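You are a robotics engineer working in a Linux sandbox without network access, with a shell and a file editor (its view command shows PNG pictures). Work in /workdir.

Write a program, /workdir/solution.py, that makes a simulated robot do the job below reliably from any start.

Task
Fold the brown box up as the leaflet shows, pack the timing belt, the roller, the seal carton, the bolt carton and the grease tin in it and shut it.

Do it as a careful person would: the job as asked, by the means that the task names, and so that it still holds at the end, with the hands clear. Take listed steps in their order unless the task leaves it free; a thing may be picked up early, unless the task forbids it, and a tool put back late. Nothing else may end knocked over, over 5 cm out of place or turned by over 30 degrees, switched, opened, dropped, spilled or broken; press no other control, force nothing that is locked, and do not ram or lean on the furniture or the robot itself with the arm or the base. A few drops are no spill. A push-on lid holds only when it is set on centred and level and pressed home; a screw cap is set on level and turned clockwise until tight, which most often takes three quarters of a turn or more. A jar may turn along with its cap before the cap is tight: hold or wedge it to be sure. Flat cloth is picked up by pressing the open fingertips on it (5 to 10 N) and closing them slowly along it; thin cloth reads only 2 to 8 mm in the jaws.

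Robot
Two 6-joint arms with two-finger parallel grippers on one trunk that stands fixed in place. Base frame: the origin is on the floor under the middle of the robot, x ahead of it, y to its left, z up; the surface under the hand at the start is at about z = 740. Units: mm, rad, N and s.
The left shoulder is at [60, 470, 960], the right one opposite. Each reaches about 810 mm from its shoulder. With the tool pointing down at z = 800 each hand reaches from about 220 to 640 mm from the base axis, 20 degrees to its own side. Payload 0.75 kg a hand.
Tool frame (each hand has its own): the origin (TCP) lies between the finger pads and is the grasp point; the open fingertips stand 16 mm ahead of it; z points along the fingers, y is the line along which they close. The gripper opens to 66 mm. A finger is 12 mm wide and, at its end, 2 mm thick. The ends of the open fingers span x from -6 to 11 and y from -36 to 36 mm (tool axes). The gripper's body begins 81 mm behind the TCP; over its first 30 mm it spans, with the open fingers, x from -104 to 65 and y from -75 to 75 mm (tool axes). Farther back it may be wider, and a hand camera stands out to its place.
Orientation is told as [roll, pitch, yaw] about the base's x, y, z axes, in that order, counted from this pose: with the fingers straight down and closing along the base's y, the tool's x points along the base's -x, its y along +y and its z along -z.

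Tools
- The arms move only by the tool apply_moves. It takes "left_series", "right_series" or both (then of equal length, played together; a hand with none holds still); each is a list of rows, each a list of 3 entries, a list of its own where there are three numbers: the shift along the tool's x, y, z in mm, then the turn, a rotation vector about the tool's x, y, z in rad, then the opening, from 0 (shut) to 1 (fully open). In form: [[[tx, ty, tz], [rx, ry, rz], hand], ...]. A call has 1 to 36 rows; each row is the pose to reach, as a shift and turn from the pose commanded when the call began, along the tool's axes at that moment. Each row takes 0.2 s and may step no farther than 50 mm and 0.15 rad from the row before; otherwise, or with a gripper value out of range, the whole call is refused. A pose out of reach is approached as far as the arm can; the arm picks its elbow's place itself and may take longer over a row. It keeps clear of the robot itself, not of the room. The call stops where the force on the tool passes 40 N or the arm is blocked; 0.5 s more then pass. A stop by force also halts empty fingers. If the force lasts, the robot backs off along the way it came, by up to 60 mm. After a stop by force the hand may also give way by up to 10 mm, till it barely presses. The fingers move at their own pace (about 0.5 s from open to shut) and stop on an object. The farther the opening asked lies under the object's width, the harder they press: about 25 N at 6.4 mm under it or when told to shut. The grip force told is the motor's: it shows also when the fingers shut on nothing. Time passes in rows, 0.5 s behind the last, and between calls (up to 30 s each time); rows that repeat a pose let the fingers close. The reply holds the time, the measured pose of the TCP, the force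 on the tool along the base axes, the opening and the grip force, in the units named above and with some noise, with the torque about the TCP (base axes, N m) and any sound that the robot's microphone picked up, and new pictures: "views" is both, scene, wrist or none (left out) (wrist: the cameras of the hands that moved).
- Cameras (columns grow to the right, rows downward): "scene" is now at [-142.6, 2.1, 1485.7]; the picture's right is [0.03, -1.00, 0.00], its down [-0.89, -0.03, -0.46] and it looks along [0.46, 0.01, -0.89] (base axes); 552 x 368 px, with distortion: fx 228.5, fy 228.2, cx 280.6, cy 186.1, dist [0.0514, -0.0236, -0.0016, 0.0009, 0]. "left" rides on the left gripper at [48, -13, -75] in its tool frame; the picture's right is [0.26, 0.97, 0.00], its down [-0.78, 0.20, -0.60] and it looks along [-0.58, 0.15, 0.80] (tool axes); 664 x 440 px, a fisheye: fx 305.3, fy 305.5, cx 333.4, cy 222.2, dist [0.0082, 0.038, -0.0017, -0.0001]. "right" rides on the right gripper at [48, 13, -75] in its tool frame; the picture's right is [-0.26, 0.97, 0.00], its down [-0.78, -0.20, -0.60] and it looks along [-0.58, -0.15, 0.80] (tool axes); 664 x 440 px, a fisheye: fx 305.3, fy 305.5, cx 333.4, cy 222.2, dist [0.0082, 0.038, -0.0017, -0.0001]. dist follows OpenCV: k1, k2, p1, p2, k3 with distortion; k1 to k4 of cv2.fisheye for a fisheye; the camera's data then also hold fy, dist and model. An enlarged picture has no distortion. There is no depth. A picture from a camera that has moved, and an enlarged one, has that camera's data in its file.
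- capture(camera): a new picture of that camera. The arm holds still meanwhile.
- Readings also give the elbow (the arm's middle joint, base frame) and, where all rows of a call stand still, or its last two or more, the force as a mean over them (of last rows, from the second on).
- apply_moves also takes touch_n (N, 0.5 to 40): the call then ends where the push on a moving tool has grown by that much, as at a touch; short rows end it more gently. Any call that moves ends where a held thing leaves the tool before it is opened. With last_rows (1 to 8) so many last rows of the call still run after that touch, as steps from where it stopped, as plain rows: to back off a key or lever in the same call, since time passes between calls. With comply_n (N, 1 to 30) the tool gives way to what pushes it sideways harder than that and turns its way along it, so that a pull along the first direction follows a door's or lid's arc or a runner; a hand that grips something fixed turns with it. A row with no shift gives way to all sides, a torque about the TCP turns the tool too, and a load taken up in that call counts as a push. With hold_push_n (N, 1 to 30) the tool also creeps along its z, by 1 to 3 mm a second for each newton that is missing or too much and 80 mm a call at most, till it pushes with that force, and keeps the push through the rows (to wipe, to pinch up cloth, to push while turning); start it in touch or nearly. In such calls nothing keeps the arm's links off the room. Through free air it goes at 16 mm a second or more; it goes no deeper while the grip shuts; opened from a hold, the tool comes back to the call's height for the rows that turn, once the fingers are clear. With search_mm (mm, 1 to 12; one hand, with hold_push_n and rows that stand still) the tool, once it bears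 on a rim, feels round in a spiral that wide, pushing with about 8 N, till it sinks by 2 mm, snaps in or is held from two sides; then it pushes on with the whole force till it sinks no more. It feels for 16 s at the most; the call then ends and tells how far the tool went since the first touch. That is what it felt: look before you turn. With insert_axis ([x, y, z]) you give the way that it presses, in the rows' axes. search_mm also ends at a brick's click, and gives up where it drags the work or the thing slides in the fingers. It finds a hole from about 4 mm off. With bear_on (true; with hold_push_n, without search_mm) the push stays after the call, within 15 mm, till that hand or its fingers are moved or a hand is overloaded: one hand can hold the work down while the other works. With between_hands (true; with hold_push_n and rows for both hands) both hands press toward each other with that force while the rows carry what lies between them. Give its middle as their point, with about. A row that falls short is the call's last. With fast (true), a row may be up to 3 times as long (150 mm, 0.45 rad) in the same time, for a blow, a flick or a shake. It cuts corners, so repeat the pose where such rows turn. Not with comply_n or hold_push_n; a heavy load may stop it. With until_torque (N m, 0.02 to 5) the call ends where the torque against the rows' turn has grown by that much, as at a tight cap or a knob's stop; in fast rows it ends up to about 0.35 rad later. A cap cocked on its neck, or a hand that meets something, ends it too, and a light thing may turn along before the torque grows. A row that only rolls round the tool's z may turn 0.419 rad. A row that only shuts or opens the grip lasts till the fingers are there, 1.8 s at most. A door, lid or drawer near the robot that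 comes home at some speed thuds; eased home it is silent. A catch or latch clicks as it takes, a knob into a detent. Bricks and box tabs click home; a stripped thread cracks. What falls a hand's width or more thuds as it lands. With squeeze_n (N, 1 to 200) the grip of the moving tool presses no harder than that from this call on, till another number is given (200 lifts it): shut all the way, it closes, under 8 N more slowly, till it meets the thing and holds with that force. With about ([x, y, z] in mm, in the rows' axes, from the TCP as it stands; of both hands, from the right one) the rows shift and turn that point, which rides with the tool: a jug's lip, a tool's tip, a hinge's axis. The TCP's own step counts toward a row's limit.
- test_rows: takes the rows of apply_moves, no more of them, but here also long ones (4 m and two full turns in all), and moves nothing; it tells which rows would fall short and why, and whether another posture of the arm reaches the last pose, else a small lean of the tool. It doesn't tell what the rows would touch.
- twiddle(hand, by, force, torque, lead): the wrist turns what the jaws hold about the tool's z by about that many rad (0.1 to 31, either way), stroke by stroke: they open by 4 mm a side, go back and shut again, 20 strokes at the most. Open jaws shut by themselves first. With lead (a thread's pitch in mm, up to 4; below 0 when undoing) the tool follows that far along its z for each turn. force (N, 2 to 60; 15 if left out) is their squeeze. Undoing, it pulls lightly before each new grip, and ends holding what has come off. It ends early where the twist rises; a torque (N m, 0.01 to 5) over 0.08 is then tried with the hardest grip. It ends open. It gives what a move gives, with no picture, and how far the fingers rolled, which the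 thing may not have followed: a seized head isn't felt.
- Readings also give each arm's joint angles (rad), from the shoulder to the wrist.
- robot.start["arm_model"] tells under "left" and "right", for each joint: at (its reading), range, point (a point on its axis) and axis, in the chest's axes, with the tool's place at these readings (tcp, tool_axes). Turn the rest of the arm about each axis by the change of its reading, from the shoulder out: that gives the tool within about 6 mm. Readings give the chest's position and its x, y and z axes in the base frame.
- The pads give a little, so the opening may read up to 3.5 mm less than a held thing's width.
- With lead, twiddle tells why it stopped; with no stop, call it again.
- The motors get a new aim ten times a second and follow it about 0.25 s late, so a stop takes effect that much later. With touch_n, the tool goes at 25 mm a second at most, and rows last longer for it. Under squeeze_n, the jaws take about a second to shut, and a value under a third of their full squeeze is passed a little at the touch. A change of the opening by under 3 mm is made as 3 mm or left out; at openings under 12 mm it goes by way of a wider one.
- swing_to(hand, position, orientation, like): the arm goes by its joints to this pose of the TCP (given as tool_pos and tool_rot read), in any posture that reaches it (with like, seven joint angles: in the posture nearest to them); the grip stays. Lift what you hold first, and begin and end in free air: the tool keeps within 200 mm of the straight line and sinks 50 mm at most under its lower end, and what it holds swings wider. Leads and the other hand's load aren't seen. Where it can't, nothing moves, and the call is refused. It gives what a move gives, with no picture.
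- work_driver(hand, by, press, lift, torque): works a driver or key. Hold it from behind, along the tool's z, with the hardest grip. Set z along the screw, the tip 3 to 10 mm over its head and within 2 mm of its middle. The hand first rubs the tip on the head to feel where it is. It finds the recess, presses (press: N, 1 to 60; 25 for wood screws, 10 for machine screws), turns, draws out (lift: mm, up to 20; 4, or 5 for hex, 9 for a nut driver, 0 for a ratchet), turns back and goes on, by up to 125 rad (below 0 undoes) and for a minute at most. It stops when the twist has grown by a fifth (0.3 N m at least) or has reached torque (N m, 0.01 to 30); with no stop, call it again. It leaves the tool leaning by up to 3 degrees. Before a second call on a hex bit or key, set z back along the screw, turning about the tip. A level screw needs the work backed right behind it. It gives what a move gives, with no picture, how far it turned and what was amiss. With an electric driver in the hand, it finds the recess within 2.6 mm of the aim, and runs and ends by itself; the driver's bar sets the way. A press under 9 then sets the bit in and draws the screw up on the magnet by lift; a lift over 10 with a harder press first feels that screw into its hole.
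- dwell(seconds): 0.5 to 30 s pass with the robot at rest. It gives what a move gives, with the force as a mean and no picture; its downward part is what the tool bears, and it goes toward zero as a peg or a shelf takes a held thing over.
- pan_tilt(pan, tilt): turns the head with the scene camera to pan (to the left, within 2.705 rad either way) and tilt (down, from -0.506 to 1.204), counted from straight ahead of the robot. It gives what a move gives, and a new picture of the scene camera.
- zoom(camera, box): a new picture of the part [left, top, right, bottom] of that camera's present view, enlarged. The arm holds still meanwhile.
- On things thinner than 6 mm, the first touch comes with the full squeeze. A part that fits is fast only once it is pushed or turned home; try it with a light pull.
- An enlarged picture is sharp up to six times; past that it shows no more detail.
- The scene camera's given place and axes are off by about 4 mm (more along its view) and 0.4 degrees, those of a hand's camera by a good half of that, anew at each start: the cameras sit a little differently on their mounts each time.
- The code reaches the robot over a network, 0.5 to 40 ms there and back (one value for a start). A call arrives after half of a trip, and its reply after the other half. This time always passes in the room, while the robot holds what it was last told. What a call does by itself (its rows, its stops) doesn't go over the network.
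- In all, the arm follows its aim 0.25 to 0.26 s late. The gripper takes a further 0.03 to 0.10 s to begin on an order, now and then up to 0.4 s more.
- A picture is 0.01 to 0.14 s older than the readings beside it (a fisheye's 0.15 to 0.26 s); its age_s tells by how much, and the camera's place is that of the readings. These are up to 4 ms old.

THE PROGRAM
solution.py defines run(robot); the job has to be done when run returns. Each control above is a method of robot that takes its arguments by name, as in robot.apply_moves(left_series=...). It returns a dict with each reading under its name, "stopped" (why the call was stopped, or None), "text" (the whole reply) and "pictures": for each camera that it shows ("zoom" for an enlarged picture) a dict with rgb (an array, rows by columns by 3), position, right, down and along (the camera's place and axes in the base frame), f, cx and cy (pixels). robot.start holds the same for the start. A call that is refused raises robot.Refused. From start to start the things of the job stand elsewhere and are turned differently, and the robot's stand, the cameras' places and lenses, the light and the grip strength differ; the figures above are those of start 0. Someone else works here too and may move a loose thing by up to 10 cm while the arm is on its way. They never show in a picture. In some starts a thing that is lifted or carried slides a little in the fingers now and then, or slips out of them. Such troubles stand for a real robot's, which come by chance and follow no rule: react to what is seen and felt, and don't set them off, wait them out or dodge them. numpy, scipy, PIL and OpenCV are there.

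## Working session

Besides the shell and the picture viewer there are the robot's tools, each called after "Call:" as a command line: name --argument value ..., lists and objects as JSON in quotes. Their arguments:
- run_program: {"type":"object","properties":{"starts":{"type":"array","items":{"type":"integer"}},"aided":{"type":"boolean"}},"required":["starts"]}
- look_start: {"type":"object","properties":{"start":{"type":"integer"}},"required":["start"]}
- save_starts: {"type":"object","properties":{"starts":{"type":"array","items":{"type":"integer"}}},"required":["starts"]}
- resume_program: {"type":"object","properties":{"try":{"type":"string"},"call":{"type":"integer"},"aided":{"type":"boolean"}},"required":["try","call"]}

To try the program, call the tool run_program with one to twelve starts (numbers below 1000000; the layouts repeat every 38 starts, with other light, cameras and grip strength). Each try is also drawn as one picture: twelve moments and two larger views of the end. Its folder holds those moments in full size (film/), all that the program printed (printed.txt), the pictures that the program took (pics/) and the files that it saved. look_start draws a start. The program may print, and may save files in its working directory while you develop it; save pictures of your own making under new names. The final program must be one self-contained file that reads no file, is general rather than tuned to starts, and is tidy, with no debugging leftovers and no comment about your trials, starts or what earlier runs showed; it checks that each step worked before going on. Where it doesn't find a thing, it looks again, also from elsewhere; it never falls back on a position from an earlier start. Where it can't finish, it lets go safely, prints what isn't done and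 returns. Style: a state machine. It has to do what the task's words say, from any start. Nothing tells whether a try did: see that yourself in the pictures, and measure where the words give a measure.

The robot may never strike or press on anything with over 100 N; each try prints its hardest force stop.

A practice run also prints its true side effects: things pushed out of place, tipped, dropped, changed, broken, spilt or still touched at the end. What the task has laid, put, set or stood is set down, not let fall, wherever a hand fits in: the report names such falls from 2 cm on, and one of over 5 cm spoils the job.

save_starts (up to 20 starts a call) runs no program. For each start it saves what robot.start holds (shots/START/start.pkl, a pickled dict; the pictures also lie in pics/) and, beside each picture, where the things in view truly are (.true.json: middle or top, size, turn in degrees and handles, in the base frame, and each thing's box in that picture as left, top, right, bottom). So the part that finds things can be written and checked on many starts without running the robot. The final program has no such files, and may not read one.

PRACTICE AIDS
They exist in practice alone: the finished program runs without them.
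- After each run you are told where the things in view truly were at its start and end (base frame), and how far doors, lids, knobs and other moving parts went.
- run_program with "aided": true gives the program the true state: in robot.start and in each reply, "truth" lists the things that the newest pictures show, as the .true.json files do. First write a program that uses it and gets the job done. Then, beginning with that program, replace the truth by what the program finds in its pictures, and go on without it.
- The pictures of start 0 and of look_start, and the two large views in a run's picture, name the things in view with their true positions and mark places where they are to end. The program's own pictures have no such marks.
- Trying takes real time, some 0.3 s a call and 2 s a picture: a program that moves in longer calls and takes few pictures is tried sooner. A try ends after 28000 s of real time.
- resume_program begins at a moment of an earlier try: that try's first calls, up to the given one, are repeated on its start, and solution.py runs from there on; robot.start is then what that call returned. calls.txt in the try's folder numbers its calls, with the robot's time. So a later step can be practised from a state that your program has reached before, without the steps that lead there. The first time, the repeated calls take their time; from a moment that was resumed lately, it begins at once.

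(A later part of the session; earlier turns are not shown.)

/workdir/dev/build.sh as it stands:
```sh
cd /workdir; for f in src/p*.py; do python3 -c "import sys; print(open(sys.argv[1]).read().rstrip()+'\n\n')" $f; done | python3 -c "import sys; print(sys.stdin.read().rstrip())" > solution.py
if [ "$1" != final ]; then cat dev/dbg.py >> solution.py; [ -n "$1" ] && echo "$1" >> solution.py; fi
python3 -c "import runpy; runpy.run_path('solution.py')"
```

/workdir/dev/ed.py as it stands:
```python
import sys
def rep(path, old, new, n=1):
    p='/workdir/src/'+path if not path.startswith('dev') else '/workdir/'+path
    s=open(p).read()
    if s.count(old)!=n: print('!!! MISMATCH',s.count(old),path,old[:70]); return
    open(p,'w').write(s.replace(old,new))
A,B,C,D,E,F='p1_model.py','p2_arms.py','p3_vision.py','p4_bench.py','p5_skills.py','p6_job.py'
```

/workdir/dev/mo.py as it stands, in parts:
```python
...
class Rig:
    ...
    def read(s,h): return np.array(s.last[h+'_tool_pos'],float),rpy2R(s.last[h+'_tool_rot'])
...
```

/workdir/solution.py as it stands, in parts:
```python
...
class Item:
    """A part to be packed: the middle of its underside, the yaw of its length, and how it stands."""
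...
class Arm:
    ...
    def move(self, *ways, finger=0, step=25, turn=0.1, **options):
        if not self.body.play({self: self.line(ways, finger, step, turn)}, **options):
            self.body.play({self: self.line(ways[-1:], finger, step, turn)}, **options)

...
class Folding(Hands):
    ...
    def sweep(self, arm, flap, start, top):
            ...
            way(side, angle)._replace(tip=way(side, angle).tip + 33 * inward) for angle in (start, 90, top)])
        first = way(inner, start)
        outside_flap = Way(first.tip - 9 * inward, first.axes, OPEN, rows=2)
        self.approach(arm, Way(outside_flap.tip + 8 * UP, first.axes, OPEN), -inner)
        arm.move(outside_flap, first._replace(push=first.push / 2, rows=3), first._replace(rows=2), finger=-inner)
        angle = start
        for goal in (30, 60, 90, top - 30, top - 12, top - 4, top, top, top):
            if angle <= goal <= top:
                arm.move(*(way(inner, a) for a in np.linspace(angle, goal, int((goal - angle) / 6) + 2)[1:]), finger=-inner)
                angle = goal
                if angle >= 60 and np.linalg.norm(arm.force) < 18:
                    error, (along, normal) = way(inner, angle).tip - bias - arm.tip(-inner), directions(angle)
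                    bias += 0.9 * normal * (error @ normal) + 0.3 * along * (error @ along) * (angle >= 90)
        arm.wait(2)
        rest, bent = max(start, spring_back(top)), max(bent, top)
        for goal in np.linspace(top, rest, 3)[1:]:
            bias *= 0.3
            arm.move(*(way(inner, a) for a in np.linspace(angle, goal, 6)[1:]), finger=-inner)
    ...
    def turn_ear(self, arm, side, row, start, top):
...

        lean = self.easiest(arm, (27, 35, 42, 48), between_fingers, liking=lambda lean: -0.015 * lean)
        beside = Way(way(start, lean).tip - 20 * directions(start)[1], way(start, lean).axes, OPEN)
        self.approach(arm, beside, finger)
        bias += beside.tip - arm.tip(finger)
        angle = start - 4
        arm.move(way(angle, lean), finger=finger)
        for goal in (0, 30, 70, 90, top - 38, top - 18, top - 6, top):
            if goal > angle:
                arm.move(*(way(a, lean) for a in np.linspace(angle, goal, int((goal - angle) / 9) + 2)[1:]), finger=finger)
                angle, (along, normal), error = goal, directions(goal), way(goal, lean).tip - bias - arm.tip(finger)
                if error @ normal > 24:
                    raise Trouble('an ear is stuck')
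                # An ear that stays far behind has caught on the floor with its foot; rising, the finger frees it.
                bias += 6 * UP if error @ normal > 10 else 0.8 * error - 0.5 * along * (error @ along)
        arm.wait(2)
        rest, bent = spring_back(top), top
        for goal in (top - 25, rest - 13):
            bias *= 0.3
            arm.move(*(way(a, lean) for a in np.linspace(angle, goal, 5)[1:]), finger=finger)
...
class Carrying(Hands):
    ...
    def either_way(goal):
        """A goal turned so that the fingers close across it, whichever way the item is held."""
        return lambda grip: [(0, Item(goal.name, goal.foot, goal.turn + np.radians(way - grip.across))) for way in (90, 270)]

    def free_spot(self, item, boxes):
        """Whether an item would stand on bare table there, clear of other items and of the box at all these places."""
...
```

```bash
cd /workdir && cat src/p6_job.py src/p4_bench.py
```

```text
# ------------------------------------------------------------------------------------------- the job

LOCKED = (*FRONT, 'far side', 'near side', 'far front ear', 'near front ear')
TRIES = 9


class Job(Folding, Carrying):
    """The state machine. A state that works leads to the next; one that fails leads by 'recover' back to itself."""

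    def __init__(self, robot):
        body = Body(robot)
        super().__init__(body, Bench(body))
        self.states = {
            'survey the table': self.survey,
            'calibrate the arms': self.calibrate,
            **{f'raise the {end} side': partial(self.side, end) for end in ('far', 'near')},
            **{f'fold the {end} {row} ear in': partial(self.ear, end, row)
               for end in ('near', 'far') for row in ('back', 'front')},
            'bend the inner wall': self.inner_wall,
            'lock the front wall': self.front,
            **{f'raise the {end} wing': partial(self.wing, end) for end in ('far', 'near')},
            'raise the flap': self.flap,
            'slide the box between the hands': self.centre,
            'raise the lid': self.raise_lid,
            **{f'pack the {name}': partial(self.pack, name) for name in KINDS},
            'shut the box': self.shut,
        }
        self.todo, self.failures = list(self.states), Counter()

    def run(self):
        state = self.todo[0]
        while state != 'end':
            state = self.recover() if state == 'recover' else self.attempt(state)
        print('Not done: ' + ', '.join(self.todo) + '.' if self.todo else 'The box is folded, packed and shut.')

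    def attempt(self, state):
        try:
            self.states[state]()
        except Exception as trouble:
            print(f'Failed to {state}: {trouble}.')
            self.failures[state] += 1
            return 'recover'
        self.todo.remove(state)
        return self.todo[0] if self.todo else 'end'

    def recover(self):
        """Take the hands out of the work; then try again, or give up."""
        for _ in range(3):
            try:
                for arm in sorted(self.body.arms, key=lambda arm: -arm.tip()[2]):
                    if arm.tip()[2] < TABLE + 240:
                        self.withdraw(arm)
                self.park()
                break
            except Exception as trouble:
                print(f'Failed to clear the hands: {trouble}.')
        return self.todo[0] if self.failures[self.todo[0]] < TRIES else 'end'

    # ---- getting ready

    def survey(self):
        self.park()
        self.bench.survey()

    def calibrate(self):
        """Photograph the flat blank from many poses of each hand; this tells the joints' and cameras' errors."""
        bench, random = self.bench, np.random.default_rng(sum(self.failures.values()))
        views = [bench.look()]
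        for arm, span in (self.right, (-170, 30)), (self.left, (30, 280)):
            ways, solids = [], bench.solids(box=True)
            for x, y, z, turn, way_of_lean, lean in random.uniform((-130, span[0], 60, -50, -25, 0),
                                                                   (110, span[1], 150, 140, 115, 40), (300, 6)):
                axes = tool_axes(np.r_[heading(90 + arm.sign * turn), 0], -lean * np.r_[heading(arm.sign * way_of_lean), 0])
                way = Way(bench.box.at(x, y, z), axes, OPEN)
                if len(ways) < 10 and arm.ease([way], solids, room=40) > 0.8:
                    ways.append(way)
            for way in sorted(ways, key=lambda way: arm.solve(way)[5]):
                arm.travel(way, solids, margin=25)
                views.append(bench.wrist(arm))
            self.park(arm)
        before = bench.box
        bench.look()
        if np.linalg.norm(bench.box.origin - before.origin) > 3:
            raise Trouble('the blank has been moved')
        bench.box, bench.errors = fit_cameras(views, bench.box)
        for arm in self.body.arms:
            arm.set_offsets(bench.errors[arm.name][6:])
        bench.survey()

    def bring(self, goal, low, high, areas=()):
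        """Drag the box to `goal` unless it stands between `low` and `high`; clear its way and these areas of items."""
        bench = self.bench
        for _ in range(12):
            self.park()
            bench.spot(bench.look())
            for name in sorted(KINDS.keys() - bench.items.keys()):
                self.locate(name)
            place = bench.box.place
            there = np.all((place >= low) & (place <= high))
            boxes = [bench.box.changed(share * (goal - place) * (not there)) for share in np.linspace(0.2, 1, 5)]
            in_way = [item for item in bench.items.values() if intrudes(item, boxes[-1], areas)
                      or not there and any(intrudes(item, box, BLANK) for box in boxes)]
            if in_way:
                self.put_aside(self.locate(in_way[0].name), boxes)
            elif there:
                return
            else:
                self.drag(boxes[-1])
        raise Trouble('the box does not come to its place')

    def prepare(self, near=0, far=142, turn=0, farthest=406, landing=0):
        """Make room for folding work that reaches this far from the box's middle toward and away from the robot.

        A finger is to come down on the table as far as `landing` in front of the box's middle.
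        """
        landing += self.bench.edge
        low, high = max(PLATFORM_EDGE + near, landing, 345), min(self.bench.leaflet[0] - far, max(farthest, landing + 14))
        low = min(low, high - 8)
        spare = min(7, (high - low) / 2)
        self.bring((np.clip(402, low + spare, high - spare), -60, turn), (low, -68, turn - 0.04), (high, -52, turn + 0.04),
                   ELBOW_ROOM)

    def release(self, holder):
        self.park(holder.other)
        self.lift_off(holder)

    # ---- folding

    @staticmethod
    def side_flap(end):
        return Flap(f'{end} side', np.array([SIDES[end] * HALF_X, -50, 0]), -SIDES[end] * EX, WALL, -10 * EY, 0.35, 12, 154)

    def side(self, end):
        if end == 'far':
            self.prepare(far=163, farthest=392)
        elif self.bench.leaflet[0] > 548:
            self.prepare(near=211, landing=168)
        else:
            self.prepare(near=207, far=128, turn=0.09)
        self.hold(self.left, (-28 if end == 'far' else 0, 55), EX, 40, OPEN, 26)
        self.raise_flap(self.right, self.side_flap(end), 84, -80, (f'{end} front ear', f'{end} back ear'))
        self.release(self.left)

    def ear(self, end, row):
        name, arm, y = f'{end} {row} ear', *((self.right, -1) if row == 'front' else (self.left, 1))
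        self.prepare(**{end: 158 if end == 'far' else 193})
        if row == 'front':
            self.hold(self.left, (0, 42), EX, 40, 52, 26)
        else:
            self.hold(self.right, (0, -20), -EX, -25, 30, 26)
        for top in (146, 149, 152, None):
            angle = self.peer(arm, 115 * y, name)[name]
            if angle > 72:
                return self.release(arm.other)
            if top:
                self.bench.expect(**{name: self.turn_ear(arm, SIDES[end], y, angle, top + 3 * y)})
        raise Trouble(f'the {name} does not stay in')

    def inner_wall(self):
        self.prepare()
        flap = Flap('inner wall', np.array([-15, -143, 0]), EY, 49.3, ZERO, 0, 0, 0)
        for vigour in (5, 5, 7, 9, 9):
            angles = self.peer(self.right, -160, 'wall top')
            bend = angles['wall top'] + angles['inner wall']
            if bend > 12:
                return
            bend = self.pinch(self.right, flap, bend * (bend > 4), vigour, inset=9, farthest=40)
            self.bench.expect(wall_top=bend / 2, inner_wall=0)
        raise Trouble('the inner wall does not stay up')

    def front_stands(self):
        angles = self.peer(self.right, -120, *FRONT, height=110)
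        stands = angles['front wall'] > 80 and sum(map(angles.get, FRONT)) > 200
        if stands:
            self.bench.expect(**dict.fromkeys(LOCKED, 90))
        return stands

    def front(self):
        bench, right, x = self.bench, self.right, 45
        self.park()
        bench.look(*FRONT)
        self.prepare(far=170)
        self.hold(self.left, (0, 45), EX, 40, 8, 26)
        if self.front_stands():
            self.approach(right, Way(bench.box.at(x, -80, 22), bench.box.tool(EY), 40))
        else:
            for end in SIDES:
                angle = self.peer(right, -80, f'{end} side')[f'{end} side']
                if angle < 88:
                    self.sweep(right, self.side_flap(end), angle, 96)
            angles = self.peer(right, -150, *FRONT, height=110)
            self.body.clicks = 0
            (self.shove_front if sum(map(angles.get, FRONT)) > 130 else self.roll_front)(right, x)
            bench.expect(**dict.fromkeys(LOCKED, 90))
        self.lock_front(right, x, self.left)
        if self.body.clicks:
            self.seat_front()
        self.park(self.left)
        if not (self.front_stands() and self.body.clicks):
            raise Trouble('the tabs did not click into their slots')
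        bench.bent -= set(LOCKED)

    def wing(self, end):
        if end == 'far':
            self.prepare(far=150)
        else:
            self.prepare(near=208, far=115, landing=156)
        self.hold(self.right, (-45 if end == 'far' else 0, 164), EX, -36, 20, 24)
        lean = EY * (4 if end == 'far' else 10)
        flap = Flap(f'{end} wing', np.array([SIDES[end] * WING_X, 272, 0]), -SIDES[end] * EX, 40, lean, 0.28, 10, 158)
        self.raise_flap(self.left, flap, 88, 290)
        self.release(self.right)

    def flap(self):
        """The flap is bent only part of the way: its spring against the front wall is what keeps the lid shut."""
        self.prepare(far=115)
        self.hold(self.right, (-35, 164), EX, -36, 20, 24)
        self.raise_flap(self.left, Flap('flap', np.array([0, 312.7, 0]), -EY, FLAP, ZERO, 0.3, 10, 96), 46, 320)
        self.release(self.right)

    # ---- packing and shutting

    def centre(self):
        self.bring((371, -15, 0), (365, -35, -0.07), (388, 5, 0.07))

    def pack(self, name):
        """Set an item down at its place in the box. One that has fallen in is taken up again, if that can be done."""
        bench, set_down = self.bench, False
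        for attempt in range(7):
            self.park()
            bench.look()
            item = self.locate(name)
            goal, inside = self.slot(item), bench.in_box(item) and not item.tipped
            if inside and set_down and np.linalg.norm(item.foot[:2] - goal.foot[:2]) < 9 and bench.wall_gap(item) > 5:
                return
            rating, *how = self.plan(item, self.either_way(goal))
            if inside and (set_down and rating < 0.1 or attempt + self.failures[f'pack the {name}'] > 4):
                return
            if rating > 0.1:
                self.carry(item, *how)
                set_down = True
            else:
                self.put_aside(item, [bench.box])
        raise Trouble(f'the {name} does not get into the box')

    def opening(self):
        """Measure how far the lid has come round, from 0 (flat on the table) to 180 degrees (shut)."""
        self.bench.look(*BACK)
        return sum(map(self.bench.box.angles.get, BACK))

    def raise_lid(self):
        """Bring the back wall upright, with the lid on it. Let go, it springs half of the way back."""
        self.park()
        self.opening()
        self.hold(self.right, (0, -10), EX, -24, 30, 26)
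        for _ in range(3):
            if self.opening() > 12:
                break
            self.peer(self.left, 115)
            for side in SIDES.values():
                self.turn_ear(self.left, side, 1, 72, 104)
            self.peer(self.left, 280, 'near wing')
            self.lift_lid(self.left)
            self.bench.expect(back_wall=12, lid=12)
            self.park(self.left)
        else:
            raise Trouble('the lid does not stay up')
        self.swing_lid(self.left, LID_UP)
        self.left.move(self.peg(70, 8, 140, 48), self.peg(40, 0, 150, 48), self.peg(28, 0, 190, 48), step=15)
        self.bench.expect(back_wall=48, lid=6)
        self.release(self.right)
        self.park()
        self.opening()
        if self.bench.box.angles['back wall'] < 20:
            raise Trouble('the back wall did not come up')

    def shut(self):
        bench = self.bench
        self.park()
        self.opening()
        if bench.box.angles['lid'] < 40:
            bench.expect(flap=min(54, bench.box.angles['flap']))
            for side in SIDES.values():
                self.spread(self.right, side)
                bench.look()
            self.park()
        self.swing_lid(self.left, LID_OVER)
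        bench.look('lid')
        self.tuck_flap(self.right, self.left)
        self.park()
        self.right.wait(5)
        bench.look('lid', 'flap')
        if bench.agreement < 0.93 or sum(map(bench.box.angles.get, BACK)) < 175 or bench.box.angles['flap'] < 42:
            raise Trouble('the lid does not stay shut')


def run(robot):
    Job(robot).run()
# ------------------------------------------------------------------------------------------- the bench

WORK_LOW, WORK_HIGH = np.array([215, -700]), np.array([840, 640])
ANYWHERE = WORK_LOW[1], WORK_HIGH[1]
TABLE_TOP = block((0, -1500, 600), (1500, 1500, TABLE))


class Bench:
    """What is known about the table and the things on it, and the ways of looking at them."""

    def __init__(self, body):
        self.body = body
        self.errors = {'scene': np.zeros(6), 'left': np.zeros(12), 'right': np.zeros(12)}
        self.overview = self.box = self.leaflet = self.floor_plan = None
        self.edge, self.ends = PLATFORM_EDGE, ANYWHERE     # the table's front edge; where its bare part ends in y
        self.ground = grid((230, -480), (800, 560), 6)     # points that show the table's colour
        self.furniture = [*OWN_BODY, block((520, -1500, 600), (1500, 1500, 1100))]
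        self.items, self.bent, self.doubted, self.agreement = {}, set(), ZERO, 0

    def solids(self, box=False):
        """The furniture and the items, and on request the table and the box."""
        solids = self.furniture + [item.solid() for item in self.items.values()]
        return Solids(solids + ([TABLE_TOP, *self.box.solids()] if box else []))

    # ---- pictures

    def view(self, picture, arm=None):
        return View(picture, self.errors[arm.name if arm else 'scene'], self.ground, self.body.arms, arm)

    def zoom(self, points):
        """An enlarged view of these points from the head."""
        pixels, size = self.overview.pixels(np.array(points, float)), self.overview.free.shape[::-1]
        frame = np.r_[np.maximum(pixels.min(0) - 4, 0), np.minimum(pixels.max(0) + 4, size)]
        return self.view(self.body.robot.zoom(camera='scene', box=frame.astype(int).tolist())['pictures']['zoom'])

    def zoom_table(self, low, high):
        return self.zoom(list(product((low[0], high[0]), (low[1], high[1]), (TABLE, TABLE + 30))))

    def zoom_box(self):
        corners = np.vstack(self.box.corners())
        return self.zoom([*corners, *(self.box.at(x, y, 0) for x in (-200, 200) for y in (-260, 430))])

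    def wrist(self, arm):
        arm.wait(0.4, views='wrist')
        return self.view(self.body.last['pictures'][arm.name], arm)

    # ---- the room

    def survey(self):
        """Find the leaflet, the blank, the items and the free parts of the table."""
        self.overview = self.view(self.body.robot.pan_tilt(pan=0.0, tilt=0.95)['pictures']['scene'])
        view = self.zoom_table((180, -450), (760, 450))
        self.box, agreement = fit_box([view], search_box(view, Box(400, -80, 0)))
        if agreement < 0.9:
            raise Trouble('the blank is not in view')
        self.leaflet, self.ends = find_leaflet(view), ANYWHERE
        self.find_items()
        self.map_table()

    def map_table(self):
        """Find the table's front edge, its bare parts and the furniture round it."""
        plan = Patch(self.overview, (200, -800), (900, 800), 4, is_table)
        things = plan.cover(self.box.corners() + [item.corners() for item in self.items.values()])
        plan.marked |= cv2.dilate(things, np.ones((7, 7))) > 0
        self.floor_plan, (foot, middle) = plan, self.leaflet
        x, y = plan.ground[:, 0, 0], plan.ground[0, :, 1]
        off_table = plan.marked[:, (y > -350) & (y < 450)].mean(1) < 0.85
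        self.edge = x[off_table & (x > 236) & (x < 280)].max(initial=PLATFORM_EDGE) + 10
        bare = plan.marked[(x > max(foot - 330, 280)) & (x < foot + 120)].mean(0)
        right = y[(y < -400) & (bare < 0.5)].max(initial=-800)
        left = y[(y > middle + 350) & (bare < 0.85)].min(initial=800)
        self.ends, self.ground = (right, left), grid((230, right + 20), (800, left), 6)
        self.furniture = [
            *OWN_BODY,
            block((0, -215, 0), (60, 215, 310), pitch(np.radians(26)), np.array([foot, middle, TABLE])),
            block((foot + 40, middle - 215, TABLE), (foot + 300, middle + 215, TABLE + 80)),
            block((foot + 260, -1500, 0), (1500, 1500, 2000)),
            block((0, -1500, 0), (1500, min(right - 90, -620), 970)),
            block((250, left, 0), (1500, 1500, TABLE + 35)),
            block((foot - 120, left + 100, 0), (1500, 1500, TABLE + 320))]

    def spot(self, view, names=KINDS, low=WORK_LOW, high=WORK_HIGH, keen=False):
        """Note the items that a view shows; returns their names. A keen look also finds half-hidden and tipped ones."""
        sheet = np.r_[self.leaflet, TABLE] + [(x, y, z) for x, z in ((0, 0), (135, 280)) for y in (-205, 205)]
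        walls = [corners for corners in self.box.corners() if corners[:, 2].max() > TABLE + 10]
        guesses, found = [(UPRIGHT, [], 0.6, 0)], []     # stance, what may hide it, least share in view, handicap
        view.nearest = self.edge - 10
        low, high = ((x, np.clip(y, *self.ends)) for x, y in (low, high))
        if keen:
            guesses += [(UPRIGHT, walls, 0.4, 0.08), (ON_SIDE, walls, 0.7, 0.15), (ON_END, walls, 0.7, 0.16)]
            for name in self.items.keys() - set(names):
                view.hide(self.items[name].corners())
        for name in names:
            seen = [(fit - handicap, item) for *guess, handicap in guesses
                    for fit, item in sightings(view, name, low, high, sheet, *guess)]
            if seen:
                item = self.items[name] = max(seen, key=lambda entry: entry[0])[1]
                item.foot += self.in_box(item) * CARD * (view.place - item.foot) / (view.place[2] - TABLE)
                found.append(name)
        return found

    def find_items(self, names=KINDS, keen=False):
        """Look over the table from the head, part by part, until these items are found; returns the missing ones."""
        missing = list(names)
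        parts = [(WORK_LOW, (WORK_HIGH[0], -150)), ((WORK_LOW[0], 100), WORK_HIGH), ((200, -300), (700, 300))]
        if len(missing) == 1 and missing[0] in self.items:
            foot = self.items[missing[0]].foot[:2]
            parts.insert(0, (foot - 150, foot + 150))
        for low, high in parts:
            if missing:
                found = self.spot(self.zoom_table(low, high), missing, keen=keen)
                missing = [name for name in missing if name not in found]
        return missing

    def on_table(self, item):
        """Whether there is table all round an item."""
        plan = self.floor_plan
        cells = np.int32((item.outline(18) - plan.ground[0, 0, :2]) / plan.step)
        return bool(np.all((cells >= 0) & (cells < plan.marked.shape)) and plan.marked[tuple(cells.T)].all())

    def wall_gap(self, item):
        """How far an item keeps from the walls, inside the box."""
        flat = self.box.local(item.corners())[:, :2]
        return min((flat - (-100, -83.5)).min(), ((100, 90) - flat).min())

    def in_box(self, item):
        return self.wall_gap(item) > -6

    def contents(self):
        return [item for item in self.items.values() if self.in_box(item)]

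    # ---- the box

    def emptied(self, view):
        """The view with what lies in the box blanked out."""
        for item in self.contents():
            view.hide(item.corners(3))
        return view

    def look(self, *loose, arm=None):
        """Measure the box's place and creases from the head, and from a hand too if one is given."""
        views = [self.emptied(self.zoom_box())] + ([self.emptied(self.wrist(arm))] if arm else [])
        box, agreement = fit_box(views, self.box, loose, self.bent)
        if agreement < 0.9:
            views[0] = self.emptied(self.zoom_table((180, -500), (760, 500)))
            box, agreement = max((box, agreement), fit_box(views, search_box(views[0], self.box), loose, self.bent),
                                 fit_box(views, self.box, {*loose, *self.bent}), key=lambda fit: fit[1])
        if agreement < 0.8:
            raise Trouble('the box does not look as expected')
        self.move_box(box)
        self.agreement = agreement
        self.bent.update(loose)
        return views[0]

    def move_box(self, box):
        """Note where the box is now; what lies in it goes along."""
        for item in self.contents():
            item.foot, item.turn = box.at(*self.box.local(item.foot)), item.turn + box.place[2] - self.box.place[2]
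        self.box = box

    def expect(self, **angles):
        self.box = self.box.changed(angles={name.replace('_', ' '): angle for name, angle in angles.items()})
```

```bash
cd /workdir && cat > /tmp/e1.py <<'EOF'
exec(open('/workdir/dev/ed.py').read())
rep(E, '''            if goal > angle:
                arm.move(*(way(a, lean) for a in np.linspace(angle, goal, int((goal - angle) / 9) + 2)[1:]), finger=finger)
''', '''            if goal > angle:
                angles = np.linspace(angle, goal, int((goal - angle) / 9) + 2)[1:]
                arm.move(*(way(a, lean) for a in angles), finger=finger)
''')
rep(E, '''                arm.move(*(way(inner, a) for a in np.linspace(angle, goal, int((goal - angle) / 6) + 2)[1:]), finger=-inner)
''', '''                angles = np.linspace(angle, goal, int((goal - angle) / 6) + 2)[1:]
                arm.move(*(way(inner, a) for a in angles), finger=-inner)
''')
rep(E, '''        return lambda grip: [(0, Item(goal.name, goal.foot, goal.turn + np.radians(way - grip.across))) for way in (90, 270)]
''', '''        return lambda grip: [(0, Item(goal.name, goal.foot, goal.turn + np.radians(way - grip.across)))
                             for way in (90, 270)]
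''')
EOF
python3 /tmp/e1.py; sh dev/build.sh final; awk 'length>124 {print FILENAME": "FNR": "length}' solution.py; wc -l solution.py; tail -5 solution.py; grep -n "open(\|pickle\|truth" solution.py; cp solution.py dev/final_161.py; rm -rf src_bak_161; cp -r src src_bak_161
```

```text
solution.py: 1491: 125
2209 solution.py
            raise Trouble('the lid does not stay shut')


def run(robot):
    Job(robot).run()
```

```bash
cd /workdir && sed -n 1491p solution.py && cat > /tmp/e1.py <<'EOF'
exec(open('/workdir/dev/ed.py').read())
rep(E, '''                arm.move(*(way(inner, a) for a in np.linspace(angle, goal, int((goal - angle) / 6) + 2)[1:]), finger=-inner)
''', '''x''')
EOF
grep -n "int((goal - angle)" src/p5_skills.py
```

```text
        """Stand a front wall that has sprung back upright again: one finger pushes it, the other bears on the inner wall."""
220:                angles = np.linspace(angle, goal, int((goal - angle) / 6) + 2)[1:]
281:                angles = np.linspace(angle, goal, int((goal - angle) / 9) + 2)[1:]
```

```bash
cd /workdir && cat > /tmp/e1.py <<'EOF'
exec(open('/workdir/dev/ed.py').read())
rep(E, '''"""Stand a front wall that has sprung back upright again: one finger pushes it, the other bears on the inner wall."""''',
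 '''"""Stand up a front wall that has sprung back: one finger pushes it, the other bears on the inner wall."""''')
EOF
python3 /tmp/e1.py; sh dev/build.sh final; awk 'length>124 {print FILENAME": "FNR": "length}' solution.py; python3 -m pyflakes solution.py 2>&1 | head; cp solution.py dev/final_161.py; rm -rf src_bak_161; cp -r src src_bak_161; md5sum solution.py
```

```text
python3.13: No module named pyflakes
ab957dee8c59beac89aa5738cc22f621  solution.py
```

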